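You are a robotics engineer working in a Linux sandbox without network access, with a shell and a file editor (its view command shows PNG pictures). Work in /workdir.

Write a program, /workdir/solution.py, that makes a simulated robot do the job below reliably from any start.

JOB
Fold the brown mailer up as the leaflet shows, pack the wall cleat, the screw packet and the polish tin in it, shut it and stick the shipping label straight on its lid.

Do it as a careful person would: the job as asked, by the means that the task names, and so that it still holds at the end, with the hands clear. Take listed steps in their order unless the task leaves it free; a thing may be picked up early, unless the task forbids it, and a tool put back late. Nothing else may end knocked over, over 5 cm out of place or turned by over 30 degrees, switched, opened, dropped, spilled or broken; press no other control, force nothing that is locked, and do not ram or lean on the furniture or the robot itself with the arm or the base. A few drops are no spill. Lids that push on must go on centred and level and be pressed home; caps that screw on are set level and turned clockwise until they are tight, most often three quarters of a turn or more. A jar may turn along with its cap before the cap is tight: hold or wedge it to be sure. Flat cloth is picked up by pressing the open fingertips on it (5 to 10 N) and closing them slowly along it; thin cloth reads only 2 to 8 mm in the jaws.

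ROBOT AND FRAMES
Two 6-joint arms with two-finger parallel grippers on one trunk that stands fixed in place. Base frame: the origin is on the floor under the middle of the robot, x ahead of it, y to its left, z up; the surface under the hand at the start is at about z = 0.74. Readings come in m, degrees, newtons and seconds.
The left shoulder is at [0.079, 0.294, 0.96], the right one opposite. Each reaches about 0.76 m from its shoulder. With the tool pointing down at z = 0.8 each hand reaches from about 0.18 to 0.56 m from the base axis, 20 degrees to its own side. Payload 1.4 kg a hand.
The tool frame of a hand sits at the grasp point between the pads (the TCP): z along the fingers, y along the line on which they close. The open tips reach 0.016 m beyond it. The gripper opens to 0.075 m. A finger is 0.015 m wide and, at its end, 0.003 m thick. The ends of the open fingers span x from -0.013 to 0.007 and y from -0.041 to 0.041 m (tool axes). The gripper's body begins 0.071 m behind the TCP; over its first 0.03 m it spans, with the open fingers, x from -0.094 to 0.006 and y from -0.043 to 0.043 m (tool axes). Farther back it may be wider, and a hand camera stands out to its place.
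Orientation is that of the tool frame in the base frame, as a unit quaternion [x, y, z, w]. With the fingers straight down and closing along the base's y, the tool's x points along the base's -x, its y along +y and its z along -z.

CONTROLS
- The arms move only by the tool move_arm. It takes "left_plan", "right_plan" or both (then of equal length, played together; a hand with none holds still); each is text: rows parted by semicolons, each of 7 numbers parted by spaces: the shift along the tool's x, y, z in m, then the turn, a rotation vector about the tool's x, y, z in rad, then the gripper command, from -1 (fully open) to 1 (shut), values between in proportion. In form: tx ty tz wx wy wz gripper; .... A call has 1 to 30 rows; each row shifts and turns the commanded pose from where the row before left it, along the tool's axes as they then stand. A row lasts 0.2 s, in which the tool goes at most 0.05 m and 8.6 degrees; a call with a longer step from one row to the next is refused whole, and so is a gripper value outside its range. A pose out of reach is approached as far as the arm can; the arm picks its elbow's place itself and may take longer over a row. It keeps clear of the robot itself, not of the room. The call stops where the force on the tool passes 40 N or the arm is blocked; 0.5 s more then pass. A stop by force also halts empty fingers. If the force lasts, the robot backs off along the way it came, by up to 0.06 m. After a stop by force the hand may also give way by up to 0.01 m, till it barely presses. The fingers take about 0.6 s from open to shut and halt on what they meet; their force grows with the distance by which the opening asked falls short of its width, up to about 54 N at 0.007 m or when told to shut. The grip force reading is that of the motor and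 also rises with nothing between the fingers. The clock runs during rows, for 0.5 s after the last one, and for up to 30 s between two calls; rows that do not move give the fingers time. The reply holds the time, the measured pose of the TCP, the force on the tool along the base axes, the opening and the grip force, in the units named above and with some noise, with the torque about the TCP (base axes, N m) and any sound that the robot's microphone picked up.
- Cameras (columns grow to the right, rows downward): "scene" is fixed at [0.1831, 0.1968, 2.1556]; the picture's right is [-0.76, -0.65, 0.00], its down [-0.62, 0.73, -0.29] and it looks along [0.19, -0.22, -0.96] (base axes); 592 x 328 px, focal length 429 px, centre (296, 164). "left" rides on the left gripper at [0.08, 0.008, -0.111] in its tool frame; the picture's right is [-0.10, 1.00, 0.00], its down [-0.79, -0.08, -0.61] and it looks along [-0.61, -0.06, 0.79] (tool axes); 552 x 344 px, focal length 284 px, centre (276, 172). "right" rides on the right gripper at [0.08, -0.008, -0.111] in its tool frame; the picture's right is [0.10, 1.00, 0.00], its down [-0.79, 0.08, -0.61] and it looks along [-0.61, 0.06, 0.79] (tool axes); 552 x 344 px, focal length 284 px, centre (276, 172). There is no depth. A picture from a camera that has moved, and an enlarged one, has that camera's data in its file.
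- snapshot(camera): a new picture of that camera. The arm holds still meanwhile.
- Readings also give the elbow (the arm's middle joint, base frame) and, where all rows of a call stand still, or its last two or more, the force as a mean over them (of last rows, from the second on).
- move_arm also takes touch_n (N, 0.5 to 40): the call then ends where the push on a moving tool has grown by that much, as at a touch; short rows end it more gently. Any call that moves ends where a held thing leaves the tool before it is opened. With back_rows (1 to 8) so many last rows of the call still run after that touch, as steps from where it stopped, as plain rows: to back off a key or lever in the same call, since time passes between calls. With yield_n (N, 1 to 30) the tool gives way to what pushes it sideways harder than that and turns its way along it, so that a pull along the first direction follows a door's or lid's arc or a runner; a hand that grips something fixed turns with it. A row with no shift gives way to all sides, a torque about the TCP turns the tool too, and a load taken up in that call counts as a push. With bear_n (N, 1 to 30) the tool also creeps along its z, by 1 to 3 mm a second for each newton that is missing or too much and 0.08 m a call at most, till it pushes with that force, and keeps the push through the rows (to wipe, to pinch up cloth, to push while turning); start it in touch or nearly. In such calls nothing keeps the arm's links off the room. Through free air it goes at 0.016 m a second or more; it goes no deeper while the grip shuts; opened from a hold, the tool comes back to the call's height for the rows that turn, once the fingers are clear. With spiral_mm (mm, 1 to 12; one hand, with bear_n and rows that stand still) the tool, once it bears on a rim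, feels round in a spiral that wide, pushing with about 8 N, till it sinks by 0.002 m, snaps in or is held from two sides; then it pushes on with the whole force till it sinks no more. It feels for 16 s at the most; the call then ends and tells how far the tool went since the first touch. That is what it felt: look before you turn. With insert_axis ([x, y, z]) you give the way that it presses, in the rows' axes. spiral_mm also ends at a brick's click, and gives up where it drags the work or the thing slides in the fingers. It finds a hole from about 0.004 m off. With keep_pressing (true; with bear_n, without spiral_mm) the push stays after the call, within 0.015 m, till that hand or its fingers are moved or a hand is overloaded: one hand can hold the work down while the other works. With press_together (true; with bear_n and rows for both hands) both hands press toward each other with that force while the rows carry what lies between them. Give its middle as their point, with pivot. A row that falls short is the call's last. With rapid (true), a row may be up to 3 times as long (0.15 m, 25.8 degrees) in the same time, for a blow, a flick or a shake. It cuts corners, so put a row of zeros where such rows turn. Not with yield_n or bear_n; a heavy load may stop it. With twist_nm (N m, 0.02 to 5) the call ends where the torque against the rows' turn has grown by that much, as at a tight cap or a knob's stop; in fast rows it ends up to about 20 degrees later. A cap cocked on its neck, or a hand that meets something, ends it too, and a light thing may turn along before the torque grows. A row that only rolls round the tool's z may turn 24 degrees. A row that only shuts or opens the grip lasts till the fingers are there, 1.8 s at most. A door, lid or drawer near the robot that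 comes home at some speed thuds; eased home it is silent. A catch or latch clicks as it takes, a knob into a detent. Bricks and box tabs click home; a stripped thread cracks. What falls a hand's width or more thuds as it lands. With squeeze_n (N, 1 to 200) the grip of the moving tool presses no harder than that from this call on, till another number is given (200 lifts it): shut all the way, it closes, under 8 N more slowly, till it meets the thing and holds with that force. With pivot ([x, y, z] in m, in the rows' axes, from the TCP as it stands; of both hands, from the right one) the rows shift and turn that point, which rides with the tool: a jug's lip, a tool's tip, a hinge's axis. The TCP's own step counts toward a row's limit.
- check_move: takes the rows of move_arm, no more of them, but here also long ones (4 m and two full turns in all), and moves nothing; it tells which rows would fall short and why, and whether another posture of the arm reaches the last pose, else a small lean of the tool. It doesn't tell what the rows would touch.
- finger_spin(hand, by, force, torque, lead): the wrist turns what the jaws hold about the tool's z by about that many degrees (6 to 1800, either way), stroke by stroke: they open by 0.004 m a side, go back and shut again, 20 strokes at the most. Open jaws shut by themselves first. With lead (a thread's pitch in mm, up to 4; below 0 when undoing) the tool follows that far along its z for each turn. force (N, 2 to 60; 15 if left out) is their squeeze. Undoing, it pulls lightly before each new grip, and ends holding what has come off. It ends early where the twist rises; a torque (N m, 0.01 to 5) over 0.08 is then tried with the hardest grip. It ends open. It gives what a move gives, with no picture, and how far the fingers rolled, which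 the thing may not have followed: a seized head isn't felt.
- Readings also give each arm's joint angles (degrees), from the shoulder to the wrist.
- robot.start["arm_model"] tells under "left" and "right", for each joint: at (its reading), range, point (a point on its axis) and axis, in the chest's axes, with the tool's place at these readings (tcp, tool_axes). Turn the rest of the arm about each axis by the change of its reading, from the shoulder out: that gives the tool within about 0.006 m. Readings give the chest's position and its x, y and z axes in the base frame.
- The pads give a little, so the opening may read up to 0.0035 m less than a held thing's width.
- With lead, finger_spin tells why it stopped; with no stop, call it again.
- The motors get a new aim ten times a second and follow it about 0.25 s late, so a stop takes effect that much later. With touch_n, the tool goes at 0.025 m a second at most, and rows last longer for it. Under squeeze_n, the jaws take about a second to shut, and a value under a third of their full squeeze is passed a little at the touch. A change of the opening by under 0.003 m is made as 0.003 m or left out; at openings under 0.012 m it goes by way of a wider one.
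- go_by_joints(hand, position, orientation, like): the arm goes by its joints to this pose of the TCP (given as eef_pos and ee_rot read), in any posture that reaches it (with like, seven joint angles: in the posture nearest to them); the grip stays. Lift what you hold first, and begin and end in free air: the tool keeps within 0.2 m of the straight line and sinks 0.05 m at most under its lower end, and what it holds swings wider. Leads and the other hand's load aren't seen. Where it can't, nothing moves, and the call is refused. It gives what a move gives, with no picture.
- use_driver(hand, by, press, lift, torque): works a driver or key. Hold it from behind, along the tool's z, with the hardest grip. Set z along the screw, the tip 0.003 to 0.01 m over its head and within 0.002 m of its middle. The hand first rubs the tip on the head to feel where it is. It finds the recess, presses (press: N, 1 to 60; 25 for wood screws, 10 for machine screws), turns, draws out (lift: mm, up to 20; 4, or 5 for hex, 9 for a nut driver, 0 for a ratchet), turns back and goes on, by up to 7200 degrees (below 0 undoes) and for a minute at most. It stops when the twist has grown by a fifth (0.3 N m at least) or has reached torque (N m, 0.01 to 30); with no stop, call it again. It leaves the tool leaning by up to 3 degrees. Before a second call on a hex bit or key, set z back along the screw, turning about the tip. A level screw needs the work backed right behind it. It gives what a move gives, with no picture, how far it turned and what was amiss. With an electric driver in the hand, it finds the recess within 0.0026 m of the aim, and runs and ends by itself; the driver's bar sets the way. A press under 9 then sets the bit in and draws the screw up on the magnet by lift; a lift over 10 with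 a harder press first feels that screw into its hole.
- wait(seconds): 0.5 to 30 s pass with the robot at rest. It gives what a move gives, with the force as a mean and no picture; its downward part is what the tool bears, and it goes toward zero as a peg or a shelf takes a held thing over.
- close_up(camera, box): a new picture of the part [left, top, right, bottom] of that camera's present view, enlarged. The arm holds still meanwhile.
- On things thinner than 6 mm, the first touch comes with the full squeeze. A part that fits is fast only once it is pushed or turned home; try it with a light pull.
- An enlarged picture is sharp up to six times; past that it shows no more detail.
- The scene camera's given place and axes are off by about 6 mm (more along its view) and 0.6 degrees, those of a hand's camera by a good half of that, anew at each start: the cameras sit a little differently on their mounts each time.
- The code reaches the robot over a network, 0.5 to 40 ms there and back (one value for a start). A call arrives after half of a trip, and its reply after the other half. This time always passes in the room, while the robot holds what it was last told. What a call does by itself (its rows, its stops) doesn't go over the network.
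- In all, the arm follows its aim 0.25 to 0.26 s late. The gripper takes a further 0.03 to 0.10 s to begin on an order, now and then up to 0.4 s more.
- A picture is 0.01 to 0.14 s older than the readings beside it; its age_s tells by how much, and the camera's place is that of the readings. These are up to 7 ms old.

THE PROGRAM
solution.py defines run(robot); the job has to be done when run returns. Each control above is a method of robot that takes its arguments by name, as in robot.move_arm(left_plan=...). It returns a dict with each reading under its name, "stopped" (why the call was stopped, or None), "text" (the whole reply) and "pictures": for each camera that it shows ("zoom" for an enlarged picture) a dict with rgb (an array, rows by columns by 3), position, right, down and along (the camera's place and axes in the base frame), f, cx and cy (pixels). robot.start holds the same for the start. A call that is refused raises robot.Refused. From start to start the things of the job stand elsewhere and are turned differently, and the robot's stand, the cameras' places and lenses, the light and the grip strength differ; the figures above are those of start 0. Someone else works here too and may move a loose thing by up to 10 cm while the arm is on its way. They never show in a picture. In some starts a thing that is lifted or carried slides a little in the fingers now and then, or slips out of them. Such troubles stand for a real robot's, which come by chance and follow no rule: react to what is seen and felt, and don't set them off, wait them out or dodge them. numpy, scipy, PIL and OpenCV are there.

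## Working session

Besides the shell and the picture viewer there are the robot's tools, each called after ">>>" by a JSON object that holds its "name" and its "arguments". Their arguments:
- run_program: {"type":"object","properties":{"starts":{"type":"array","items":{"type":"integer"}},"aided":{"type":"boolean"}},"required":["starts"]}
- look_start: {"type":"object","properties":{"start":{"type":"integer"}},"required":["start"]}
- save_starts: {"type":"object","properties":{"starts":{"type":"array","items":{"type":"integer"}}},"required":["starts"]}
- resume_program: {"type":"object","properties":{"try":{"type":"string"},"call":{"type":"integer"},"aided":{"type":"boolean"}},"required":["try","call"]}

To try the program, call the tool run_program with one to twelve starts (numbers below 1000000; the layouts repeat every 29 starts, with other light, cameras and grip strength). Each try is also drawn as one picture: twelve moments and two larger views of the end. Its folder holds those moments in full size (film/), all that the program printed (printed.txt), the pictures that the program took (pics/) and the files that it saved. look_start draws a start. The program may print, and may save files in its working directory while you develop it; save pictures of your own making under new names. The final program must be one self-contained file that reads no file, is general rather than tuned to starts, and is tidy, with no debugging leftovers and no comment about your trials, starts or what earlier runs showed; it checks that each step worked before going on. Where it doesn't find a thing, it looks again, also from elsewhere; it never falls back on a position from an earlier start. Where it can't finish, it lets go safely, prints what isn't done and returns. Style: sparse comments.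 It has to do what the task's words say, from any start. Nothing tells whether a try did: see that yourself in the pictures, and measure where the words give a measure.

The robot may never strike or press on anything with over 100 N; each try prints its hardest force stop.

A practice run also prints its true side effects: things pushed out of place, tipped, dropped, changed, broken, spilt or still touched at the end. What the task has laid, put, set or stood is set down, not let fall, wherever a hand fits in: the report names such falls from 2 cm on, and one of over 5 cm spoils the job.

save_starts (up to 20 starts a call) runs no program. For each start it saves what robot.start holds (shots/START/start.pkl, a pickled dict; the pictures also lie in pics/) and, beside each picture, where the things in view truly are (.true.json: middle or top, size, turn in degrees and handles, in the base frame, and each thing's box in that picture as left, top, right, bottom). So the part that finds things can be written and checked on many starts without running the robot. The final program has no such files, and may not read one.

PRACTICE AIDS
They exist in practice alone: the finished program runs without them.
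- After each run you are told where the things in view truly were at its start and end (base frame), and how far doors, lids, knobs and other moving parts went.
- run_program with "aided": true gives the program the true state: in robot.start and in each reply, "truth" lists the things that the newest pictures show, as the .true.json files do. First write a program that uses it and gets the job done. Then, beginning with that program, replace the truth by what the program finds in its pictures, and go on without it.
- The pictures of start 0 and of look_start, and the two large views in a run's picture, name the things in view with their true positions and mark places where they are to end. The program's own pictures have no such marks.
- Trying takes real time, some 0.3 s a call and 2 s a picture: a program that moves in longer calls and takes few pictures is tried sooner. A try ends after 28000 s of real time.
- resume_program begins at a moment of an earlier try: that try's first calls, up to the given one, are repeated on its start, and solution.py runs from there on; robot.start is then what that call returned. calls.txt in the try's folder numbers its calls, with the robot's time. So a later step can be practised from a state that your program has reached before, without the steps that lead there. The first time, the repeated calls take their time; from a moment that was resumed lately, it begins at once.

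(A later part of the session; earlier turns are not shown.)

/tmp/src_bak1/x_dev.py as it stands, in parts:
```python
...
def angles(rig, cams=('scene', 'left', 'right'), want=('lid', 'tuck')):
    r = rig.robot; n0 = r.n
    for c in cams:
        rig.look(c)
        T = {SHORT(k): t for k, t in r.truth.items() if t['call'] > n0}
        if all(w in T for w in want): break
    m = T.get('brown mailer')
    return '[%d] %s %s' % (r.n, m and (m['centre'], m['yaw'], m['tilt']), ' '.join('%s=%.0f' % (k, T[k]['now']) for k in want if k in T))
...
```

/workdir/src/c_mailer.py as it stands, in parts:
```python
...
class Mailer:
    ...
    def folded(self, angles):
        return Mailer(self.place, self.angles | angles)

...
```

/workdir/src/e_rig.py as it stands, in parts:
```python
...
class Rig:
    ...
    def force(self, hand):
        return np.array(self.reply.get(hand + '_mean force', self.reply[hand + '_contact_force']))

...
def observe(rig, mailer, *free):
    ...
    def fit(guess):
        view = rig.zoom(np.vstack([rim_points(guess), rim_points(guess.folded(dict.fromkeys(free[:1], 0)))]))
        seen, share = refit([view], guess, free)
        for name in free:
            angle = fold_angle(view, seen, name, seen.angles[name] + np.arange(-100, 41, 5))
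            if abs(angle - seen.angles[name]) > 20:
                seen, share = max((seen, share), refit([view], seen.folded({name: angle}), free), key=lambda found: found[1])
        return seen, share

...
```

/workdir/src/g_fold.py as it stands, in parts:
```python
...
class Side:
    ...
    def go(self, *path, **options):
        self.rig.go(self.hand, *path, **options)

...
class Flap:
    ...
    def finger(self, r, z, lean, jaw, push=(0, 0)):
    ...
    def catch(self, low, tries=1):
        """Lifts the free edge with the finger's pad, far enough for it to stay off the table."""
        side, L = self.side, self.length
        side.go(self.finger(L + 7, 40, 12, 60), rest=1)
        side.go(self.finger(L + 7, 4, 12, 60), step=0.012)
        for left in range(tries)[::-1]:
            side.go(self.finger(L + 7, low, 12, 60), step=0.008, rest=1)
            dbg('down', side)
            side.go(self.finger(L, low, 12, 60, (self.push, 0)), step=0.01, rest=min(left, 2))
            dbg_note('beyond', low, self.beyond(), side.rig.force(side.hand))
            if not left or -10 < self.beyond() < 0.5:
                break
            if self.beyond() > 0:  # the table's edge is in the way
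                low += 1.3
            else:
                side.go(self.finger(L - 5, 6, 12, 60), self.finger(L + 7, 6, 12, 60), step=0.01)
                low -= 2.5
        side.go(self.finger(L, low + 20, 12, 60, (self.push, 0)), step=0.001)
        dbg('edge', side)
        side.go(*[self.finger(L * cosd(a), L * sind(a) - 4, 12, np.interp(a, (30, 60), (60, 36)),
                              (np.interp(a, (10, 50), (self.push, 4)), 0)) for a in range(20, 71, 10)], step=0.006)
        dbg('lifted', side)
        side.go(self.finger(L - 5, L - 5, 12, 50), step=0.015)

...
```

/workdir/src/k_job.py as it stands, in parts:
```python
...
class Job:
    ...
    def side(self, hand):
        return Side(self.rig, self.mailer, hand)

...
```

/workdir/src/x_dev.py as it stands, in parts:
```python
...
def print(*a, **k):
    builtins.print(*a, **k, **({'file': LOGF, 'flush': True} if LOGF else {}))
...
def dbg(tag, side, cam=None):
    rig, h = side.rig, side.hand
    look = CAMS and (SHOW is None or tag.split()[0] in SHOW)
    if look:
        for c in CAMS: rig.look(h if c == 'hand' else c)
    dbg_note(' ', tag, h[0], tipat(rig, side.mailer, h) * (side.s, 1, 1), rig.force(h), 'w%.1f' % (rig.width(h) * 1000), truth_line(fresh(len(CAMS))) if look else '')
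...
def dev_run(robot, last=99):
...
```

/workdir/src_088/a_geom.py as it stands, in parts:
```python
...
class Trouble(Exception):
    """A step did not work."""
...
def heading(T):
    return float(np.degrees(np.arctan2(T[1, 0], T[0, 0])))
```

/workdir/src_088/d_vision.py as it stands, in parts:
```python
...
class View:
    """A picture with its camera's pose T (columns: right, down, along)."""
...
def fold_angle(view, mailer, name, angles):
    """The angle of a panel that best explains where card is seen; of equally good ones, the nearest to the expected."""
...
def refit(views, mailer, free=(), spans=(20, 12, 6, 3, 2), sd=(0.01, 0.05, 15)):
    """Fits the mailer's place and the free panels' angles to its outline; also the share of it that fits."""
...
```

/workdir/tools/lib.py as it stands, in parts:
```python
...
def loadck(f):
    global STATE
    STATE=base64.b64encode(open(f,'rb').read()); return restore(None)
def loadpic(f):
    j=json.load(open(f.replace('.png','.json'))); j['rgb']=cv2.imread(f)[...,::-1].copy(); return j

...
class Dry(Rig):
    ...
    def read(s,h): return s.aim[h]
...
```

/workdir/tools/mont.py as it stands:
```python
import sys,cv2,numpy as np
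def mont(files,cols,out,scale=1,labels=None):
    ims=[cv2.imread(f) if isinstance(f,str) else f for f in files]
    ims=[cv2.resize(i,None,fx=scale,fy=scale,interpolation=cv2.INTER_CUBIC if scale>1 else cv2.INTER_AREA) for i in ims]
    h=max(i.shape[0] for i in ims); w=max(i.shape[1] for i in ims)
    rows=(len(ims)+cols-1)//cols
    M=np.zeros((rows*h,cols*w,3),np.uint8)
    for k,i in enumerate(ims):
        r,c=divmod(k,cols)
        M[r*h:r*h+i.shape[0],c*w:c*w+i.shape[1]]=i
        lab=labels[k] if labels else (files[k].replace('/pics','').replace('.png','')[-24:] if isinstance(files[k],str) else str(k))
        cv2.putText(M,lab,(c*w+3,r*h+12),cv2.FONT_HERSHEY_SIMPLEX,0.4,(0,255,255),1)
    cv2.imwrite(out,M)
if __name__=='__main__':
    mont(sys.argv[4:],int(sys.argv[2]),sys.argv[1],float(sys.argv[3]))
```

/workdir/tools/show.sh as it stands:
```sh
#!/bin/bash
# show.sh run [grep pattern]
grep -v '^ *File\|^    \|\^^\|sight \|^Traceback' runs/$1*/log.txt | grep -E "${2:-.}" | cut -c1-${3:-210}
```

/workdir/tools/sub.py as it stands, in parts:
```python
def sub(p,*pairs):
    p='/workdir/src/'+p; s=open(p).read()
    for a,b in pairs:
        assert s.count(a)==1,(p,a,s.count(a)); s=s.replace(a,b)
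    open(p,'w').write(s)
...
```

```bash
cd /workdir && tools/show.sh 090_start17 '.' 150 | awk '/CK 3/{f=1} f' | head -30; ls runs/090_start17/pics | awk -F_ '$1>230 && $1<320' | tr '\n' ' '
```

```text
CK 3 226 t 355.5
[229]   held l [40.1 35.9 -0.9] [ 0.7  2.8 25.4] w0.0 
[232]   down r [  26.5 -113.6    4. ] [0.3 0.1 2.7] w60.0 
[233] beyond -3.5 -4.0 [-11.   -3.1   2.4]
[234]   edge r [ 25.9 -98.5  24.5] [-6.2 -2.2 -7.2] w60.7 
[235]   lifted r [ 30.3 -70.9  65.9] [-5.9 -2.8 -0.6] w36.1 
[237]   out r [  32.7 -115.3   10.8] [-0.2  0.1  2.5] w60.0 
  [238] STOPPED stopped in row 29 (right hand): the force on the tool passed its limit at 43 N (the readings are from after the stop); the commanded p
Looking again, as stopped in row 29 (right hand): the force on the tool passed its limit at 43 N (the readings are from after the stop); the commanded
[246] seen [ 391.6 -122.6] -83.9 0.66 front=0 | (391 -122 -84 0) back=43 front=83 Rbe=91 Rfe=-6
[255] shove 4 4 [ 0.3 -1.1 -1.2] [-3.   1.3  8.8] 27 [ -5.2  13.1 -14.2] [-1.7 -1.1 -0.6] [-1.8 -1.  11.7] 27 [ 0.8  1.7 -0.8]
[256]   end [ 1.  -2.1 -2.2] [-8.3  0.4 17.1] [ 3.8 -0.2 -0.5] [ 7.1 -1.5  4.9] [ 378. -120.] -90.0
[260] seen [ 388.1 -121.5] -86.2 0.62 | (387 -121 -86 0) back=43 front=73 Rbe=91 Rfe=-6
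[269] shove 3 3 [ 0.  -0.9 -1.1] [-2.6  2.   7.2] 27 [ -6.   13.1 -14.1] [-0.5 -0.6 -0.4] [-3.4 -3.  10.7] 27 [ 1.3  1.8 -0.1]
[270]   end [-0.2 -1.8 -2.1] [-2.  -0.5 16.8] [-0.  -0.4 -0.3] [ 6.2 -1.6  4.4] [ 378. -120.] -90.0
[274] seen [ 386.5 -121.1] -86.7 0.57 | (385 -121 -87 0) back=43 front=73 Rbe=91 Rfe=-6
[278]   held l [34.3 39.2  1.4] [ 1.   1.6 20.6] w0.0 
[281]   down r [  29.  -115.1    3.1] [-0.2 -0.7  3.4] w60.0 
[282] beyond -3.5 -25.1 [-8.6 -3.1  1.2]
[284]   down r [  28.1 -112.9    1.2] [ 0.2 -0.2  2.3] w60.0 
[285] beyond -6.0 -20.1 [-9.4 -3.4  1.2]
[287]   down r [  27.8 -112.9   -0.7] [0.1 0.6 1.9] w60.0 
[288] beyond -8.5 -18.5 [-10.1  -4.2  -0.5]
[290]   down r [  27.4 -112.5   -3.3] [-1.2  0.8  2.4] w60.0 
[291] beyond -11.0 -20.2 [-11.2  -3.7   2. ]
[293]   down r [  30.3 -114.4   -5.7] [-3.  -0.2 10.4] w59.8 
[294] beyond -13.5 -19.7 [-13.1  -3.9   5.1]
[296]   down r [  31.1 -114.5   -6.7] [-11.9  -2.4  27.6] w59.6 
[297] beyond -16.0 -20.5 [-13.1  -5.3   5.9]
  [299] STOPPED stopped in row 5 (right hand): the force on the tool passed its limit at 40 N (the readings are from after the stop); the commanded po
233_zoom.json 233_zoom.png 260_zoom.json 260_zoom.png 282_zoom.json 282_zoom.png 297_zoom.json 297_zoom.png 312_zoom.json 312_zoom.png 
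```

```bash
cd /workdir && cat > /tmp/f1.py <<'E'
exec(open('/workdir/tools/lib.py').read())
rig,st=loadck('runs/090_start17/ck_3.pkl'); m=st['mailer']
for p in ('233','260','297'):
    v=View(loadpic('runs/090_start17/pics/%s_zoom.png'%p),rig.gain['scene']); v.T=rig.scene.T
    seen,share=refit([v],m,('front',),)
    print(p,seen.place[:2,3]*1000,heading(seen.place),share,seen.angles['front'])
    for rng in (np.arange(-100,41,5),np.arange(-100,101,5),np.arange(-30,111,5)):
        a=fold_angle(v,seen,'front',rng); s2,sh2=refit([v],seen.folded({'front':a}),('front',))
        print('   ',rng[0],rng[-1],a,s2.angles['front'],sh2)
E
python3 /tmp/f1.py
```

```text
233 [ 357.7 -121.3] -89.72512614058523 0.48541666666666666 0.9607963564302526
    -100 40 0 -1.2593112167189733 0.4979166666666667
    -100 100 0 -1.2593112167189733 0.4979166666666667
    -30 110 0 -1.2593112167189733 0.4979166666666667
260 [ 370.2 -120.3] -88.0177409233912 0.8690228690228691 0.9365808597515404
    -100 40 5 -1.9158572807551622 0.8729166666666667
    -100 100 5 -1.9158572807551622 0.8729166666666667
    -30 110 5 -1.9158572807551622 0.8729166666666667
297 [ 387.9 -121.5] -86.23224613363473 0.604989604989605 0.774458506440148
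    -100 40 -65 -65.93097820222907 0.4692556634304207
    -100 100 55 54.41692723247553 0.6359832635983264
    -30 110 55 54.41692723247553 0.6359832635983264
```

View /workdir/runs/090_start17/pics/233_zoom.png

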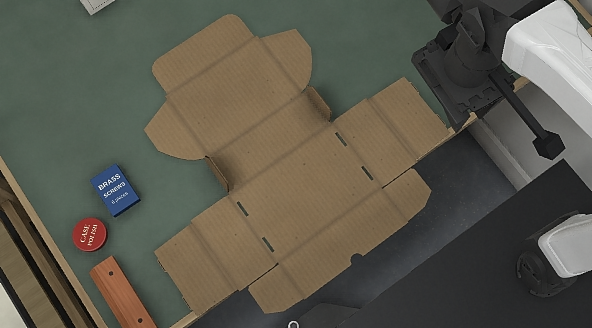

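```bash
cd /workdir && sed -i "s/('233','260','297')/('282','297','312')/" /tmp/f1.py && python3 /tmp/f1.py
```

```text
282 [ 391.6 -122.6] -83.85480703108026 0.6604166666666667 0.0
    -100 40 -95 -74.71715557969048 0.5398373983739837
    -100 100 80 75.68222654535246 0.6605691056910569
    -30 110 80 75.68222654535246 0.6605691056910569
297 [ 387.9 -121.5] -86.23224613363473 0.604989604989605 0.774458506440148
    -100 40 -65 -65.93097820222907 0.4692556634304207
    -100 100 55 54.41692723247553 0.6359832635983264
    -30 110 55 54.41692723247553 0.6359832635983264
312 [ 386.3 -121.1] -86.70319789315211 0.5684647302904564 1.4726866117298918
    -100 40 -65 -70.32953238941121 0.4546925566343042
    -100 100 55 66.95854057625252 0.5933609958506224
    -30 110 55 66.95854057625252 0.5933609958506224
```

View /workdir/runs/090_start17/pics/282_zoom.png

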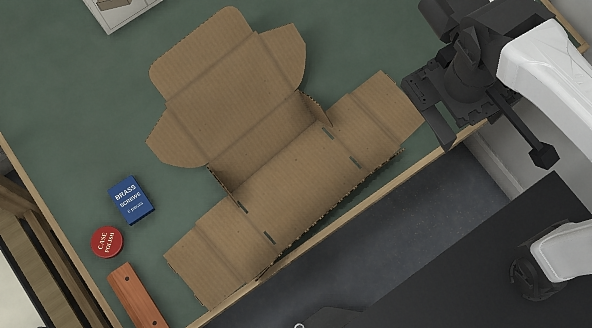

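```bash
cd /workdir && grep -h -A1 ' down [lr] ' runs/08[78]_start*/log.txt runs/090_start*/log.txt | grep -v '^--' | paste - - | sed -E 's/\[ */[/g' | awk '{gsub(/[\[\]]/," "); printf "%s/%s/%s ", $9, $13, $14} END{print ""}' | tr ' ' '\n' | sort -n | awk '{a[NR]=$0} END{for(i=1;i<=NR;i+=6) printf "%s ", a[i]; print ""; for(i=NR-14;i<=NR;i++) printf "%s ", a[i]}'
```

```text
-2.7/1.70/1.76 1.4/-3.5/-1.97 2.2/-3.5/-1.57 2.4/-11.0/-20.2 2.7/-3.5/-4.0 3.4/-3.5/-25.1 7.4/-8/-1.60 8.3/-8/-4.4 9.5/-8/-2.8 10.2/-8/-0.59 10.7/-8/-3.0 11.3/-8/3.9 11.9/-8/3.2 12.2/-8/4.7 13.9/-8/4.6 15.3/-8/3.6 27.5/stopped/in 
13.9/-8/3.6 13.9/-8/4.6 14./-8/1.79 14.2/-8/4.8 14.6/-8/1.14 14.7/-8/3.9 15.1/-8/3.8 15.3/-8/3.6 15.5/-2.2/-3.7 15.6/-8/2.5 15.8/-8/5.6 18./-8/6.9 20.8/-3.5/3.6 27.5/stopped/in 27.6/-16.0/-20.5 
```

```bash
cd /workdir && python3 - <<'E'
exec(open('/workdir/tools/sub.py').read())
sub('e_rig.py',("""            angle = fold_angle(view, seen, name, seen.angles[name] + np.arange(-100, 41, 5))
            if abs(angle - seen.angles[name]) > 20:
                seen, share = max((seen, share), refit([view], seen.folded({name: angle}), free), key=lambda found: found[1])
""","""            angle = fold_angle(view, seen, name, range(-100, 51, 5) if name == 'lid' else range(-30, 131, 5))
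            if abs(angle - seen.angles[name]) > 20:
                other = refit([view], seen.folded({name: angle}), free)
                seen, share = other if other[1] > share - 0.04 else (seen, share)
"""))
sub('g_fold.py',("""            dbg('down', side)
            side.go(self.finger(L, low, 12, 60, (self.push, 0)), step=0.01, rest=min(left, 2))
""","""            dbg('down', side)
            on_top = side.rig.force(side.hand)[2] > 9
            side.go(self.finger(L, low, 12, 60, (self.push, 0)), step=0.01, rest=min(left, 2))
"""),("""                low += 1.3
            else:
""","""                low += 1.3
            elif on_top:
                raise Trouble('the finger finds no edge to lift')
            else:
"""))
E
grep -h "lid=" runs/08[78]_start*/log.txt runs/090_start*/log.txt | grep seen | sed -E 's/.* ([0-9.]+) lid=(-?[0-9]+) \|.*/\2/' | sort -n | uniq -c | tr '\n' ' '; grep -n "'lid'" src/k_job.py src/i_shut.py | head -30
cat > src/x2.py <<'E'
def run(robot):
    dev_run(robot, last=2)
E
python3 tools/build.py src/x2.py; python3 tools/names.py
```

```text
      6 -15       5 -14       5 -13       1 -1      38 -0      59 0       1 [406] seen [369.  26.] -86.9 0.52 | (369 25 -86 0) Linner=98 Lwing=92 Louter=90 Ltop=81 lid=91 Rinner=98 Rwing=92 Router=90 Rtop=82       1 [411] seen [373.7  -4.9] -84.1 0.57 | (372 -4 -84 0) Linner=98 Lwing=93 Louter=90 Ltop=82 lid=91 Rinner=97 Rwing=92 Router=90 Rtop=82       1 [423] seen [371.8   4.3] -85.5 0.55 | (371 4 -85 0) Linner=98 Lwing=92 Louter=90 Ltop=81 lid=91 Rinner=99 Rwing=92 Router=90 Rtop=81       1 [425] seen [378.3  -9.6] -85.0 0.57 | (379 -7 -86 0) front=89 Linner=99 Lwing=92 Louter=90 Ltop=80 lid=91 Rinner=98 Rwing=92 Router=90 Rtop=81       1 [443] seen [409.2 -13.2] -69.0 0.41 | (410 -14 -69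 0) back=91 front=89 Linner=100 Lwing=94 Louter=90 Ltop=79 lid=91 Rfe=90 Rinner=99 Rwing=92 Router=90 Rtop=81 tuck=89       1 [456] seen [425.2 -12.3] -63.6 0.34 | (426 -13 -63 0) back=91 front=89 Linner=100 Lwing=94 Louter=90 Ltop=79 lid=88 Rfe=90 Rinner=99 Rwing=92 Router=90 Rtop=81 tuck=92       1 [458] seen [371.7  -2.5] -86.2 0.28 | (372 0 -86 0) back=91 front=89 Linner=98 Lwing=92 Louter=90 Ltop=82 lid=91 Rinner=98 Rwing=92 Router=90 Rtop=81 tuck=89       1 [462] seen [369.3  27.2] -87.7 0.52 | (370 26 -87 0) Linner=98 Lwing=92 Louter=90 Ltop=81 lid=91 Rinner=98 Rwing=92 Router=90 Rtop=82       1 [464] seen [424.7 -11.6] -63.6 0.37 | (426 -13 -63 0) back=91 front=89 Linner=100 Lwing=94 Louter=90 Ltop=79 lid=88 Rfe=90 Rinner=99 Rwing=92 Router=90 Rtop=81 tuck=92       1 [474] seen [393.1  10.4] -86.1 0.47 | (392 10 -86 0) front=89 Lfe=90 Linner=101 Lwing=93 Louter=90 Ltop=79 lid=80 Rfe=90 Rinner=99 Rwing=93 Router=90 Rtop=81 tuck=98       1 [480] seen [430.7 -14.9] -53.8 0.43 | (431 -15 -54 0) back=91 front=89 Linner=100 Lwing=94 Louter=90 Ltop=79 lid=91 Rfe=90 Rinner=99 Rwing=92 Router=90 Rtop=81 tuck=89       1 [485] seen [413.5  -5.4] -86.6 0.47 | None back=91 front=89 Linner=99 Lwing=92 Louter=90 Ltop=80 lid=88 Rinner=98 Rwing=92 Router=90 Rtop=81 tuck=92       1 [488] seen [401.4   3.2] -81.0 0.44 | None back=91 front=89 Lfe=90 Linner=101 Lwing=93 Louter=90 Ltop=79 lid=91 Rfe=90 Rinner=99 Rwing=93 Router=90 Rtop=81 tuck=89       1 [489] seen [436.5  -0.9] -59.9 0.43 | None back=91 front=89 Linner=98 Lwing=92 Louter=90 Ltop=81 lid=88 Rinner=98 Rwing=92 Router=90 Rtop=82 tuck=92       1 [494] seen [427.2  -6.1] -49.1 0.35 | (428 -6 -49 0) back=91 front=89 Linner=100 Lwing=94 Louter=90 Ltop=79 lid=85 Rinner=99 Rwing=92 Router=90 Rtop=81 tuck=94       1 [498] seen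 [372.8  -0.5] -86.9 0.37 | (373 2 -87 0) back=91 front=89 Linner=98 Lwing=92 Louter=90 Ltop=82 lid=91 Rinner=98 Rwing=92 Router=90 Rtop=82 tuck=89       1 [499] seen [419.9  -5.5] -79.5 0.42 | (420 -5 -80 0) back=91 front=89 Linner=98 Lwing=92 Louter=90 Ltop=81 lid=91 Rinner=98 Rwing=92 Router=90 Rtop=81 tuck=89       1 [500] seen [415.4  -7.4] -71.0 0.34 | (415 -7 -71 0) back=90 front=89 Linner=98 Lwing=92 Louter=90 Ltop=81 lid=88 Rinner=98 Rwing=92 Router=90 Rtop=82 tuck=91       1 [502] seen [427.1  -6.1] -49.1 0.34 | (428 -6 -49 0) back=91 front=89 Linner=100 Lwing=94 Louter=90 Ltop=79 lid=88 Rinner=99 Rwing=92 Router=90 Rtop=81 tuck=92       1 [503] seen [405.8   9.6] -74.4 0.43 | None back=91 front=89 Lfe=90 Linner=101 Lwing=93 Louter=90 Ltop=79 lid=91 Rfe=90 Rinner=99 Rwing=93 Router=90 Rtop=81 tuck=89       1 [504] seen [432.5  -2.7] -49.7 0.30 | (433 -3 -49 0) back=91 front=89 Linner=98 Lwing=92 Louter=90 Ltop=81 lid=91 Rinner=98 Rwing=92 Router=90 Rtop=82 tuck=89       1 [507] seen [368.1  -0.8] -85.8 0.27 | (367 1 -86 0) front=89 Lfe=90 Linner=99 Lwing=93 Louter=90 Ltop=80 lid=91 Rinner=98 Rwing=93 Router=90 Rtop=81 tuck=89       1 [512] seen [432.4  -2.5] -49.8 0.31 | (433 -3 -49 0) back=91 front=89 Linner=98 Lwing=92 Louter=90 Ltop=81 lid=91 Rinner=98 Rwing=92 Router=90 Rtop=82 tuck=89       1 [514] seen [374.1   2.3] -86.9 0.42 | (373 0 -87 0) back=91 front=89 Lfe=90 Linner=99 Lwing=92 Louter=90 Ltop=80 lid=91 Rinner=99 Rwing=92 Router=90 Rtop=80 tuck=89       1 [515] seen [424.6  -3.2] -73.0 0.43 | (425 -3 -73 0) front=89 Lfe=90 Linner=98 Lwing=92 Louter=90 Ltop=81 lid=91 Rinner=98 Rwing=92 Router=90 Rtop=81 tuck=89       1 [515] seen [426.1 -14.5] -59.3 0.44 | (426 -14 -59 0) back=91 front=89 Linner=98 Lwing=92 Louter=90 Ltop=81 lid=91 Rinner=97 Rwing=92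 Router=90 Rtop=82 tuck=89       1 [519] seen [427.1  -6.1] -49.1 0.36 | (428 -6 -49 0) back=91 front=89 Linner=100 Lwing=94 Louter=90 Ltop=79 lid=88 Rinner=99 Rwing=92 Router=90 Rtop=81 tuck=92       1 [521] seen [414.6   8.2] -69.8 0.33 | None back=91 front=89 Lfe=90 Linner=101 Lwing=93 Louter=90 Ltop=79 lid=91 Rfe=90 Rinner=99 Rwing=93 Router=90 Rtop=81 tuck=89       1 [523] seen [424.5  -3.1] -72.9 0.40 | (425 -3 -73 0) back=91 front=89 Linner=98 Lwing=92 Louter=90 Ltop=81 lid=91 Rinner=98 Rwing=92 Router=90 Rtop=81 tuck=89       1 [528] seen [432.3  -2.8] -49.6 0.30 | (433 -3 -49 0) back=91 front=89 Linner=98 Lwing=92 Louter=90 Ltop=81 lid=91 Rinner=98 Rwing=92 Router=90 Rtop=82 tuck=89       1 [529] seen [414.7   8.4] -69.9 0.30 | None back=91 front=89 Lfe=90 Linner=101 Lwing=93 Louter=90 Ltop=79 lid=91 Rfe=90 Rinner=99 Rwing=93 Router=90 Rtop=81 tuck=89       1 [530] seen [427.3   1.2] -51.3 0.44 | (427 2 -51 0) back=91 front=89 Linner=98 Lwing=92 Louter=90 Ltop=81 lid=88 Rinner=97 Rwing=92 Router=90 Rtop=82 tuck=92       1 [538] seen [424.5  -3.2] -72.9 0.39 | (425 -3 -73 0) back=91 front=89 Linner=98 Lwing=92 Louter=90 Ltop=81 lid=91 Rinner=98 Rwing=92 Router=90 Rtop=81 tuck=89       1 [538] seen [427.3   1.3] -51.4 0.45 | (427 2 -51 0) back=91 front=89 Linner=98 Lwing=92 Louter=90 Ltop=81 lid=88 Rinner=97 Rwing=92 Router=90 Rtop=82 tuck=92       1 [545] seen [414.8   8.3] -69.8 0.34 | None back=91 front=89 Lfe=90 Linner=101 Lwing=93 Louter=90 Ltop=79 lid=91 Rfe=90 Rinner=99 Rwing=93 Router=90 Rtop=81 tuck=89       1 [549] seen [367.9  -0.2] -86.0 0.27 | (367 1 -86 0) front=89 Lfe=90 Linner=99 Lwing=93 Louter=90 Ltop=80 lid=91 Rinner=98 Rwing=93 Router=90 Rtop=81 tuck=89       1 [552] seen [427.3   1.2] -51.3 0.46 | (427 2 -51 0) back=91 front=89 Linner=98 Lwing=92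 Louter=90 Ltop=81 lid=88 Rinner=97 Rwing=92 Router=90 Rtop=82 tuck=92       1 [556] seen [373.6   2.5] -87.2 0.39 | (373 0 -87 0) back=91 front=89 Linner=99 Lwing=92 Louter=90 Ltop=80 lid=91 Rinner=99 Rwing=92 Router=90 Rtop=80 tuck=89       1 [566] seen [427.3  -5.8] -49.5 0.37 | (428 -6 -49 0) back=91 front=89 Linner=100 Lwing=94 Louter=90 Ltop=79 lid=91 Rfe=90 Rinner=99 Rwing=92 Router=90 Rtop=81 tuck=89       1 [570] seen [433.4  -0.6] -49.8 0.32 | (434 -1 -49 0) back=91 front=89 Linner=98 Lwing=92 Louter=90 Ltop=81 lid=91 Rinner=98 Rwing=92 Router=90 Rtop=82 tuck=89       1 [573] seen [424.5  -3.2] -72.9 0.39 | (425 -3 -73 0) back=91 front=89 Linner=98 Lwing=92 Louter=90 Ltop=81 lid=91 Rinner=98 Rwing=92 Router=90 Rtop=81 tuck=89       1 [592] seen [414.7   8.4] -69.9 0.29 | None back=91 front=89 Lfe=90 Linner=100 Lwing=92 Louter=90 Ltop=79 lid=91 Rfe=90 Rinner=99 Rwing=93 Router=90 Rtop=80 tuck=89       1 [594] seen [427.9   1.5] -52.2 0.45 | (428 2 -52 0) back=91 front=89 Linner=98 Lwing=92 Louter=90 Ltop=81 lid=91 Rinner=97 Rwing=92 Router=90 Rtop=82 tuck=89       1 [600] seen [368.2  -0. ] -85.7 0.43 | None front=89 Lfe=90 Linner=99 Lwing=92 Louter=90 Ltop=81 lid=91 Rfe=90 Rinner=99 Rwing=93 Router=90 Rtop=81 tuck=89       1 [619] seen [424.7  -3.1] -73.0 0.38 | (425 -2 -73 0) front=89 Linner=98 Lwing=92 Louter=90 Ltop=81 lid=91 Rfe=90 Rinner=98 Rwing=92 Router=90 Rtop=81 tuck=89       1 [702] seen [381.2  -3.4] -86.3 0.27 | (380 -2 -86 0) back=91 front=89 Lfe=90 Linner=100 Lwing=93 Louter=90 Ltop=80 lid=91 Rinner=98 Rwing=93 Router=90 Rtop=82 tuck=89       1 [744] seen [382.2  -1.2] -87.2 0.28 | (381 0 -87 0) back=91 front=89 Lfe=90 Linner=100 Lwing=93 Louter=90 Ltop=80 lid=91 Rinner=98 Rwing=93 Router=90 Rtop=82 tuck=89      32 1       4 2       2 3 src/k_job.py:60: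                self.see({}, 'lid')
src/k_job.py:165:                self.see(FORMED, 'lid')
src/k_job.py:186:            self.see({}, 'lid')
src/k_job.py:196:            self.pinch_flat(f'{hand} wing', crease_wing, hand, ['lid'])
src/k_job.py:199:                return self.see({'lid': -12, 'tuck': 84}, 'lid')
src/k_job.py:200:            self.see({}, 'lid')
src/k_job.py:207:            self.see({'lid': 91 if felt else 35, 'back': 91, 'tuck': 90})
src/i_shut.py:20:        bent = Side(rig, mailer.folded({'lid': lid, 'tuck': tuck}), 'right')
src/i_shut.py:29:    start = max(mailer.angles['lid'], 0) + 2, mailer.angles['tuck']
src/i_shut.py:55:        T = tool(R, mailer.folded({'lid': lid}).at(-10, 134.5 + r, -3, 'lid'))
src/i_shut.py:103:    shows = [np.mean(card_evidence(view, np.array([mailer.folded({'lid': lid}).at(u, y, 0, 'lid') for u in (72, 86)
undefined STATE in restore
unused ['run']
```

>>> {"name": "run_program", "arguments": {"starts": [5,8,11,15,22,17,4,14,19,6,24,27], "aided": true}}

```text
start 5: the program ran to its end; ended at 910 s after 551 calls; force stops 22, the hardest at 54 N; side effects: none; picture: runs/091_start5/film.png
truly, at the start (base frame, m): brown mailer middle [0.538, -0.093, 0.741], turned 80.0 degrees; wall cleat middle [0.316, 0.247, 0.748], turned -172.0 degrees; brown mailer inside top [0.534, -0.092, 0.743], turned 80.0 degrees; screw packet middle [0.583, 0.277, 0.748], turned -8.0 degrees; polish tin middle [0.479, 0.386, 0.748], turned 123.0 degrees; shipping label middle [0.335, -0.348, 0.815], turned -122.0 degrees; brown mailer right lid wing middle [0.363, 0.058, 0.741], turned to 0.0 degrees (shut 90.0, open 0.0); brown mailer tuck flap middle [0.249, -0.041, 0.741], turned to -0.0 degrees (shut 90.0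, open 0.0); brown mailer lid middle [0.343, -0.058, 0.741], turned to 0.0 degrees (shut 90.0, open 0.0); brown mailer right back ear middle [0.464, 0.052, 0.741], turned to 0.0 degrees (shut 90.0, open 0.0); brown mailer left lid wing middle [0.321, -0.174, 0.741], turned to 0.0 degrees (shut 90.0, open 0.0); brown mailer back wall middle [0.439, -0.075, 0.741], turned to -0.0 degrees (shut 90.0, open 0.0); brown mailer right inner wall middle [0.576, 0.117, 0.741], turned to 0.0 degrees (shut 90.0, open 0.0); brown mailer left back ear middle [0.418, -0.203, 0.741], turned to 0.0 degrees (shut 90.0, open 0.0); brown mailer right wall top middle [0.569, 0.08, 0.741], turned to 0.0 degrees (shut 90.0, open 0.0); brown mailer right outer wall middle [0.562, 0.043, 0.741], turned to 0.0 degrees (shut 90.0, open 0.0)
truly, at the end (base frame, m): brown mailer middle [0.538, -0.093, 0.741], turned 80.0 degrees; wall cleat middle [0.329, 0.401, 0.748], turned -91.0 degrees; brown mailer inside top [0.534, -0.092, 0.743], turned 80.0 degrees; screw packet middle [0.312, 0.332, 0.748], turned 90.0 degrees; polish tin middle [0.479, 0.386, 0.748], turned 123.0 degrees; shipping label middle [0.335, -0.348, 0.815], turned -122.0 degrees; label feeder middle [0.363, -0.365, 0.777], turned -122.0 degrees; brown mailer left lid wing middle [0.321, -0.174, 0.741], turned to 0.0 degrees (shut 90.0, open 0.0); brown mailer left back ear middle [0.418, -0.203, 0.741], turned to 0.0 degrees (shut 90.0, open 0.0); brown mailer left inner wall middle [0.5, -0.303, 0.741], turned to 0.0 degrees (shut 90.0, open 0.0); brown mailer left wall top middle [0.507, -0.266, 0.741], turned to 0.0 degrees (shut 90.0, open 0.0); brown mailer left outer wall middle [0.513, -0.229, 0.741], turned to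 0.0 degrees (shut 90.0, open 0.0); brown mailer lid middle [0.343, -0.058, 0.741], turned to 0.0 degrees (shut 90.0, open 0.0); brown mailer tuck flap middle [0.249, -0.041, 0.741], turned to -0.0 degrees (shut 90.0, open 0.0); brown mailer right lid wing middle [0.363, 0.058, 0.741], turned to 0.0 degrees (shut 90.0, open 0.0); brown mailer back wall middle [0.439, -0.075, 0.741], turned to -0.0 degrees (shut 90.0, open 0.0)
truly, parts that move: brown mailer right lid wing turns from 90 (shut) to 0 (open) degrees: 0 at the start, 0 to 0 on the way, 0 at the end; brown mailer tuck flap turns from 90 (shut) to 0 (open) degrees: -0 at the start, -0 to -0 on the way, -0 at the end; brown mailer lid turns from 90 (shut) to 0 (open) degrees: 0 at the start, 0 to 0 on the way, 0 at the end; brown mailer right back ear turns from 90 (shut) to 0 (open) degrees: 0 at the start, 0 to 0 on the way, 0 at the end; brown mailer left lid wing turns from 90 (shut) to 0 (open) degrees: 0 at the start, 0 to 0 on the way, 0 at the end; brown mailer back wall turns from 90 (shut) to 0 (open) degrees: -0 at the start, -0 to -0 on the way, -0 at the end; brown mailer right inner wall turns from 90 (shut) to 0 (open) degrees: 0 at the start, 0 to 0 on the way, 0 at the end; brown mailer left back ear turns from 90 (shut) to 0 (open) degrees: 0 at the start, 0 to 0 on the way, 0 at the end
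FAILED lay_out 548 Trouble('the flat mailer does not get to where it can be folded')

start 8: the program ran to its end; ended at 679 s after 412 calls; force stops 1, the hardest at 40 N; side effects: none; picture: runs/091_start8/film.png
truly, at the start (base frame, m): brown mailer middle [0.543, 0.027, 0.741], turned 131.0 degrees; wall cleat middle [0.387, 0.327, 0.748], turned 152.0 degrees; brown mailer inside top [0.54, 0.025, 0.743], turned 131.0 degrees; screw packet middle [0.661, 0.216, 0.748], turned -34.0 degrees; polish tin middle [0.506, 0.339, 0.748], turned 169.0 degrees; shipping label middle [0.537, -0.392, 0.815], turned -74.0 degrees; brown mailer right lid wing middle [0.314, -0.014, 0.741], turned to 0.0 degrees (shut 90.0, open 0.0); brown mailer tuck flap middle [0.32, -0.164, 0.741], turned to -0.0 degrees (shut 90.0, open 0.0); brown mailer right inner wall middle [0.403, 0.189, 0.741], turned to 0.0 degrees (shut 90.0, open 0.0); brown mailer lid middle [0.392, -0.102, 0.741], turned to 0.0 degrees (shut 90.0, open 0.0); brown mailer right back ear middle [0.383, 0.061, 0.741], turned to 0.0 degrees (shut 90.0, open 0.0); brown mailer right wall top middle [0.428, 0.16, 0.741], turned to 0.0 degrees (shut 90.0, open 0.0); brown mailer right outer wall middle [0.453, 0.132, 0.741], turned to 0.0 degrees (shut 90.0, open 0.0); brown mailer back wall middle [0.467, -0.038, 0.741], turned to -0.0 degrees (shut 90.0, open 0.0); brown mailer left lid wing middle [0.469, -0.192, 0.741], turned to 0.0 degrees (shut 90.0, open 0.0); brown mailer right front ear middle [0.533, 0.19, 0.741], turned to -0.0 degrees (shut 90.0, open 0.0)
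truly, at the end (base frame, m): 
truly, parts that move: brown mailer right lid wing turns from 90 (shut) to 0 (open) degrees: 0 at the start, 0 to 0.1 on the way, 0.1 at the end; brown mailer tuck flap turns from 90 (shut) to 0 (open) degrees: -0 at the start, -0 to -0 on the way, -0 at the end; brown mailer right inner wall turns from 90 (shut) to 0 (open) degrees: 0 at the start, 0 to 0.1 on the way, 0.1 at the end; brown mailer lid turns from 90 (shut) to 0 (open) degrees: 0 at the start, 0 to 0.1 on the way, 0 at the end; brown mailer right back ear turns from 90 (shut) to 0 (open) degrees: 0 at the start, 0 to 0.1 on the way, 0.1 at the end; brown mailer right wall top turns from 90 (shut) to 0 (open) degrees: 0 at the start, 0 to 0.1 on the way, 0.1 at the end; brown mailer right outer wall turns from 90 (shut) to 0 (open) degrees: 0 at the start, 0 to 0 on the way, -0 at the end; brown mailer back wall turns from 90 (shut) to 0 (open) degrees: -0 at the start, -0.1 to -0 on the way, -0 at the end
DONE 412

start 11: the program ran to its end; ended at 926 s after 558 calls; force stops 22, the hardest at 61 N; side effects: none; picture: runs/091_start11/film.png
truly, at the start (base frame, m): brown mailer middle [0.49, -0.072, 0.741], turned 62.0 degrees; wall cleat middle [0.38, 0.352, 0.748], turned 88.0 degrees; brown mailer inside top [0.486, -0.071, 0.743], turned 62.0 degrees; screw packet middle [0.516, 0.238, 0.748], turned -106.0 degrees; polish tin middle [0.411, 0.249, 0.748], turned 123.0 degrees; shipping label middle [0.428, -0.39, 0.815], turned -64.0 degrees; label feeder middle [0.458, -0.375, 0.777], turned -64.0 degrees; brown mailer left inner wall middle [0.391, -0.261, 0.741], turned to 0.0 degrees (shut 90.0, open 0.0); brown mailer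 left wall top middle [0.408, -0.228, 0.741], turned to 0.0 degrees (shut 90.0, open 0.0); brown mailer left outer wall middle [0.426, -0.195, 0.741], turned to 0.0 degrees (shut 90.0, open 0.0); fence lock lever middle [0.64, 0.51, 0.935], turned to -0.0 degrees (shut 0.0, open 75.0); brown mailer left back ear middle [0.342, -0.141, 0.741], turned to 0.0 degrees (shut 90.0, open 0.0); brown mailer left front ear middle [0.517, -0.233, 0.741], turned to -0.0 degrees (shut 90.0, open 0.0); brown mailer left lid wing middle [0.259, -0.084, 0.741], turned to 0.0 degrees (shut 90.0, open 0.0); brown mailer right lid wing middle [0.368, 0.125, 0.741], turned to 0.0 degrees (shut 90.0, open 0.0)
truly, at the end (base frame, m): brown mailer middle [0.321, -0.094, 0.741], turned -13.0 degrees; wall cleat middle [0.38, 0.352, 0.748], turned 88.0 degrees; brown mailer inside top [0.322, -0.09, 0.743], turned -13.0 degrees; screw packet middle [0.57, 0.34, 0.748], turned -91.0 degrees; polish tin middle [0.489, 0.342, 0.748], turned -132.0 degrees; shipping label middle [0.428, -0.39, 0.815], turned -64.0 degrees; brown mailer front wall middle [0.298, -0.191, 0.742], turned to 0.0 degrees (shut 90.0, open 0.0); label feeder middle [0.458, -0.375, 0.777], turned -64.0 degrees; brown mailer tuck flap middle [0.388, 0.191, 0.742], turned to 0.1 degrees (shut 90.0, open 0.0); brown mailer right front ear middle [0.424, -0.22, 0.742], turned to 0.5 degrees (shut 90.0, open 0.0); brown mailer left front ear middle [0.172, -0.16, 0.742], turned to 0.1 degrees (shut 90.0, open 0.0); brown mailer left lid wing middle [0.252, 0.127, 0.742], turned to 0.1 degrees (shut 90.0, open 0.0); brown mailer lid middle [0.366, 0.099, 0.742], turned to -0.0 degrees (shut 90.0, open 0.0); brown mailer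 right outer wall middle [0.455, -0.126, 0.742], turned to 0.0 degrees (shut 90.0, open 0.0); brown mailer left outer wall middle [0.187, -0.062, 0.741], turned to -0.6 degrees (shut 90.0, open 0.0); brown mailer right wall top middle [0.492, -0.134, 0.742], turned to -0.4 degrees (shut 90.0, open 0.0)
truly, parts that move: brown mailer left inner wall turns from 90 (shut) to 0 (open) degrees: 0 at the start, 0 to 0 on the way, -0 at the end; brown mailer left wall top turns from 90 (shut) to 0 (open) degrees: 0 at the start, -0.1 to 0.1 on the way, -0.1 at the end; brown mailer left outer wall turns from 90 (shut) to 0 (open) degrees: 0 at the start, -0.7 to 0 on the way, -0.6 at the end; fence lock lever turns from 0 (shut) to 75 (open) degrees: -0 at the start, -0 to -0 on the way, -0 at the end; brown mailer left back ear turns from 90 (shut) to 0 (open) degrees: 0 at the start, 0 to 0 on the way, 0 at the end; brown mailer left front ear turns from 90 (shut) to 0 (open) degrees: -0 at the start, -0 to 0.1 on the way, 0.1 at the end; brown mailer left lid wing turns from 90 (shut) to 0 (open) degrees: 0 at the start, 0 to 0.1 on the way, 0.1 at the end; brown mailer right lid wing turns from 90 (shut) to 0 (open) degrees: 0 at the start, 0 to 0.2 on the way, 0.2 at the end
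FAILED lay_out 555 Trouble('the flat mailer does not get to where it can be folded')

start 15: the program ran to its end; ended at 235 s after 168 calls; force stops 0; side effects: none; picture: runs/091_start15/film.png
truly, at the start (base frame, m): brown mailer middle [0.439, -0.01, 0.741], turned 156.0 degrees; wall cleat middle [0.308, 0.269, 0.748], turned -11.0 degrees; brown mailer inside top [0.437, -0.014, 0.743], turned 156.0 degrees; screw packet middle [0.612, 0.212, 0.748], turned 112.0 degrees; polish tin middle [0.477, 0.208, 0.748], turned -41.0 degrees; shipping label middle [0.397, -0.412, 0.815], turned -88.0 degrees; brown mailer right front ear middle [0.362, 0.133, 0.741], turned to -0.0 degrees (shut 90.0, open 0.0); brown mailer right outer wall middle [0.313, 0.047, 0.741], turned to -0.0 degrees (shut 90.0, open 0.0); brown mailer right wall top middle [0.279, 0.063, 0.741], turned to -0.0 degrees (shut 90.0, open 0.0); brown mailer right inner wall middle [0.245, 0.078, 0.741], turned to -0.0 degrees (shut 90.0, open 0.0); brown mailer right back ear middle [0.28, -0.046, 0.741], turned to 0.0 degrees (shut 90.0, open 0.0); brown mailer front wall middle [0.48, 0.081, 0.741], turned to 0.0 degrees (shut 90.0, open 0.0); brown mailer right lid wing middle [0.249, -0.143, 0.741], turned to 0.0 degrees (shut 90.0, open 0.0); brown mailer back wall middle [0.397, -0.101, 0.741], turned to -0.0 degrees (shut 90.0, open 0.0); brown mailer lid middle [0.357, -0.191, 0.741], turned to -0.0 degrees (shut 90.0, open 0.0); brown mailer tuck flap middle [0.317, -0.277, 0.741], turned to -0.0 degrees (shut 90.0, open 0.0)
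truly, at the end (base frame, m): brown mailer middle [0.389, -0.053, 0.742], turned -97.0 degrees; wall cleat middle [0.342, 0.304, 0.748], turned -90.0 degrees; brown mailer inside top [0.393, -0.054, 0.743], turned -97.0 degrees; screw packet middle [0.533, 0.295, 0.748], turned 91.0 degrees; polish tin middle [0.45, 0.294, 0.748], turned 63.0 degrees; shipping label middle [0.397, -0.412, 0.815], turned -88.0 degrees; brown mailer right inner wall middle [0.363, -0.265, 0.742], turned to 0.0 degrees (shut 90.0, open 0.0); brown mailer right wall top middle [0.367, -0.228, 0.742], turned to 0.0 degrees (shut 90.0, open 0.0); label feeder middle [0.43, -0.411, 0.777], turned -88.0 degrees; brown mailer right front ear middle [0.275, -0.17, 0.742], turned to 0.0 degrees (shut 90.0, open 0.0); brown mailer right outer wall middle [0.372, -0.19, 0.742], turned to -0.0 degrees (shut 90.0, open 0.0); brown mailer left inner wall middle [0.415, 0.158, 0.742], turned to 0.0 degrees (shut 90.0, open 0.0); brown mailer left front ear middle [0.307, 0.087, 0.742], turned to 0.1 degrees (shut 90.0, open 0.0); brown mailer right back ear middle [0.471, -0.194, 0.742], turned to 0.0 degrees (shut 90.0, open 0.0); brown mailer left wall top middle [0.41, 0.121, 0.742], turned to 0.0 degrees (shut 90.0, open 0.0); brown mailer left outer wall middle [0.406, 0.084, 0.742], turned to -0.0 degrees (shut 90.0, open 0.0)
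truly, parts that move: brown mailer right front ear turns from 90 (shut) to 0 (open) degrees: -0 at the start, -0 to -0 on the way, 0 at the end; brown mailer right outer wall turns from 90 (shut) to 0 (open) degrees: -0 at the start, -0 to -0 on the way, -0 at the end; brown mailer right wall top turns from 90 (shut) to 0 (open) degrees: -0 at the start, -0 to -0 on the way, 0 at the end; brown mailer right inner wall turns from 90 (shut) to 0 (open) degrees: -0 at the start, -0 to -0 on the way, 0 at the end; brown mailer right back ear turns from 90 (shut) to 0 (open) degrees: 0 at the start, 0 to 0 on the way, 0 at the end; brown mailer front wall turns from 90 (shut) to 0 (open) degrees: 0 at the start, 0 to 0 on the way, 0 at the end; brown mailer right lid wing turns from 90 (shut) to 0 (open) degrees: 0 at the start, 0 to 0 on the way, 0 at the end; brown mailer back wall turns from 90 (shut) to 0 (open) degrees: -0 at the start, -0 to -0 on the way, -0 at the end
FAILED lay_out 165 Trouble('the mailer does not look as it should')

start 22: the program ran to its end; ended at 276 s after 183 calls; force stops 0; side effects: none; picture: runs/091_start22/film.png
truly, at the start (base frame, m): brown mailer middle [0.515, -0.178, 0.741], turned -14.0 degrees; wall cleat middle [0.331, 0.3, 0.748], turned -175.0 degrees; brown mailer inside top [0.516, -0.174, 0.743], turned -14.0 degrees; screw packet middle [0.587, 0.233, 0.748], turned -179.0 degrees; polish tin middle [0.481, 0.326, 0.748], turned -159.0 degrees; shipping label middle [0.34, -0.44, 0.815], turned -67.0 degrees; brown mailer left inner wall middle [0.309, -0.125, 0.741], turned to 0.0 degrees (shut 90.0, open 0.0); brown mailer left wall top middle [0.345, -0.134, 0.741], turned to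 0.0 degrees (shut 90.0, open 0.0); brown mailer left lid wing middle [0.451, 0.045, 0.741], turned to 0.0 degrees (shut 90.0, open 0.0); brown mailer left outer wall middle [0.382, -0.143, 0.741], turned to 0.0 degrees (shut 90.0, open 0.0); brown mailer left front ear middle [0.365, -0.241, 0.741], turned to -0.0 degrees (shut 90.0, open 0.0); brown mailer left back ear middle [0.414, -0.05, 0.741], turned to 0.0 degrees (shut 90.0, open 0.0); brown mailer lid middle [0.565, 0.015, 0.741], turned to 0.0 degrees (shut 90.0, open 0.0); brown mailer front wall middle [0.491, -0.274, 0.741], turned to 0.0 degrees (shut 90.0, open 0.0); brown mailer tuck flap middle [0.588, 0.106, 0.741], turned to -0.0 degrees (shut 90.0, open 0.0); brown mailer back wall middle [0.54, -0.081, 0.741], turned to -0.0 degrees (shut 90.0, open 0.0)
truly, at the end (base frame, m): brown mailer middle [0.364, 0.009, 0.742], turned -88.0 degrees; wall cleat middle [0.335, 0.355, 0.748], turned 90.0 degrees; brown mailer inside top [0.368, 0.01, 0.743], turned -88.0 degrees; screw packet middle [0.514, 0.256, 0.748], turned 90.0 degrees; polish tin middle [0.481, 0.326, 0.748], turned -159.0 degrees; shipping label middle [0.34, -0.44, 0.815], turned -67.0 degrees; label feeder middle [0.37, -0.427, 0.777], turned -67.0 degrees; brown mailer left inner wall middle [0.358, 0.223, 0.742], turned to 0.0 degrees (shut 90.0, open 0.0); brown mailer right inner wall middle [0.371, -0.204, 0.742], turned to -0.0 degrees (shut 90.0, open 0.0); brown mailer left wall top middle [0.359, 0.185, 0.742], turned to 0.0 degrees (shut 90.0, open 0.0); brown mailer right wall top middle [0.37, -0.166, 0.742], turned to 0.2 degrees (shut 90.0, open 0.0); brown mailer left front ear middle [0.262, 0.136, 0.742],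 turned to 0.0 degrees (shut 90.0, open 0.0); brown mailer left outer wall middle [0.36, 0.147, 0.742], turned to 0.0 degrees (shut 90.0, open 0.0); brown mailer right front ear middle [0.27, -0.123, 0.742], turned to 0.0 degrees (shut 90.0, open 0.0); brown mailer right outer wall middle [0.369, -0.128, 0.742], turned to 0.0 degrees (shut 90.0, open 0.0); brown mailer left back ear middle [0.459, 0.142, 0.742], turned to 0.1 degrees (shut 90.0, open 0.0)
truly, parts that move: brown mailer left inner wall turns from 90 (shut) to 0 (open) degrees: 0 at the start, 0 to 0 on the way, 0 at the end; brown mailer left wall top turns from 90 (shut) to 0 (open) degrees: 0 at the start, 0 to 0 on the way, 0 at the end; brown mailer left lid wing turns from 90 (shut) to 0 (open) degrees: 0 at the start, -0.2 to 0 on the way, -0.2 at the end; brown mailer left outer wall turns from 90 (shut) to 0 (open) degrees: 0 at the start, 0 to 0 on the way, 0 at the end; brown mailer left front ear turns from 90 (shut) to 0 (open) degrees: -0 at the start, -0 to -0 on the way, 0 at the end; brown mailer left back ear turns from 90 (shut) to 0 (open) degrees: 0 at the start, 0 to 0.1 on the way, 0.1 at the end; brown mailer lid turns from 90 (shut) to 0 (open) degrees: 0 at the start, 0 to 0.2 on the way, 0.2 at the end; brown mailer front wall turns from 90 (shut) to 0 (open) degrees: 0 at the start, 0 to 0.1 on the way, 0.1 at the end
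DONE 183

start 17: the program ran to its end; ended at 105 s after 141 calls; force stops 0; side effects: none; picture: runs/091_start17/film.png
truly, at the start (base frame, m): brown mailer middle [0.441, -0.206, 0.741], turned -98.0 degrees; wall cleat middle [0.414, 0.129, 0.748], turned 72.0 degrees; brown mailer inside top [0.445, -0.207, 0.743], turned -98.0 degrees; screw packet middle [0.63, -0.005, 0.748], turned -118.0 degrees; polish tin middle [0.658, 0.185, 0.748], turned -47.0 degrees; shipping label middle [0.451, -0.588, 0.815], turned -101.0 degrees; brown mailer right front ear middle [0.325, -0.321, 0.741], turned to -0.0 degrees (shut 90.0, open 0.0); brown mailer right inner wall middle [0.411, -0.417, 0.741], turned to 0.0 degrees (shut 90.0, open 0.0); brown mailer right wall top middle [0.416, -0.381, 0.741], turned to 0.0 degrees (shut 90.0, open 0.0); label feeder middle [0.483, -0.594, 0.777], turned -101.0 degrees; brown mailer right outer wall middle [0.421, -0.343, 0.741], turned to 0.0 degrees (shut 90.0, open 0.0); fence lock lever middle [0.69, 0.36, 0.935], turned to -0.0 degrees (shut 0.0, open 75.0); brown mailer front wall middle [0.342, -0.192, 0.741], turned to 0.0 degrees (shut 90.0, open 0.0); brown mailer right back ear middle [0.52, -0.349, 0.741], turned to 0.0 degrees (shut 90.0, open 0.0)
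truly, at the end (base frame, m): brown mailer middle [0.441, -0.206, 0.741], turned -98.0 degrees; wall cleat middle [0.414, 0.129, 0.748], turned 72.0 degrees; brown mailer inside top [0.445, -0.207, 0.743], turned -98.0 degrees; screw packet middle [0.63, -0.005, 0.748], turned -118.0 degrees; polish tin middle [0.658, 0.185, 0.748], turned -47.0 degrees; shipping label middle [0.451, -0.588, 0.815], turned -101.0 degrees; brown mailer right front ear middle [0.325, -0.321, 0.741], turned to -0.0 degrees (shut 90.0, open 0.0); brown mailer front wall middle [0.342, -0.192, 0.741], turned to 0.0 degrees (shut 90.0, open 0.0); brown mailer right outer wall middle [0.421, -0.343, 0.741], turned to 0.0 degrees (shut 90.0, open 0.0); brown mailer right wall top middle [0.416, -0.381, 0.741], turned to 0.0 degrees (shut 90.0, open 0.0); brown mailer right inner wall middle [0.411, -0.417, 0.741], turned to 0.0 degrees (shut 90.0, open 0.0); brown mailer right back ear middle [0.52, -0.349, 0.741], turned to 0.0 degrees (shut 90.0, open 0.0); brown mailer left front ear middle [0.362, -0.064, 0.741], turned to -0.0 degrees (shut 90.0, open 0.0); brown mailer back wall middle [0.54, -0.221, 0.741], turned to -0.0 degrees (shut 90.0, open 0.0); brown mailer left outer wall middle [0.46, -0.07, 0.741], turned to 0.0 degrees (shut 90.0, open 0.0); label feeder middle [0.483, -0.594, 0.777], turned -101.0 degrees
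truly, parts that move: brown mailer right front ear turns from 90 (shut) to 0 (open) degrees: -0 at the start, -0 to -0 on the way, -0 at the end; brown mailer right inner wall turns from 90 (shut) to 0 (open) degrees: 0 at the start, 0 to 0 on the way, 0 at the end; brown mailer right wall top turns from 90 (shut) to 0 (open) degrees: 0 at the start, 0 to 0 on the way, 0 at the end; brown mailer right outer wall turns from 90 (shut) to 0 (open) degrees: 0 at the start, 0 to 0 on the way, 0 at the end; fence lock lever turns from 0 (shut) to 75 (open) degrees: -0 at the start, -0 to -0 on the way, -0 at the end; brown mailer front wall turns from 90 (shut) to 0 (open) degrees: 0 at the start, 0 to 0 on the way, 0 at the end; brown mailer right back ear turns from 90 (shut) to 0 (open) degrees: 0 at the start, 0 to 0 on the way, 0 at the end; brown mailer left front ear turns from 90 (shut) to 0 (open) degrees: -0 at the start, -0 to -0 on the way, -0 at the end
FAILED lay_out 138 Trouble('the flat mailer does not get to where it can be folded')

start 4: the program ran to its end; ended at 391 s after 259 calls; force stops 0; side effects: none; picture: runs/091_start4/film.png
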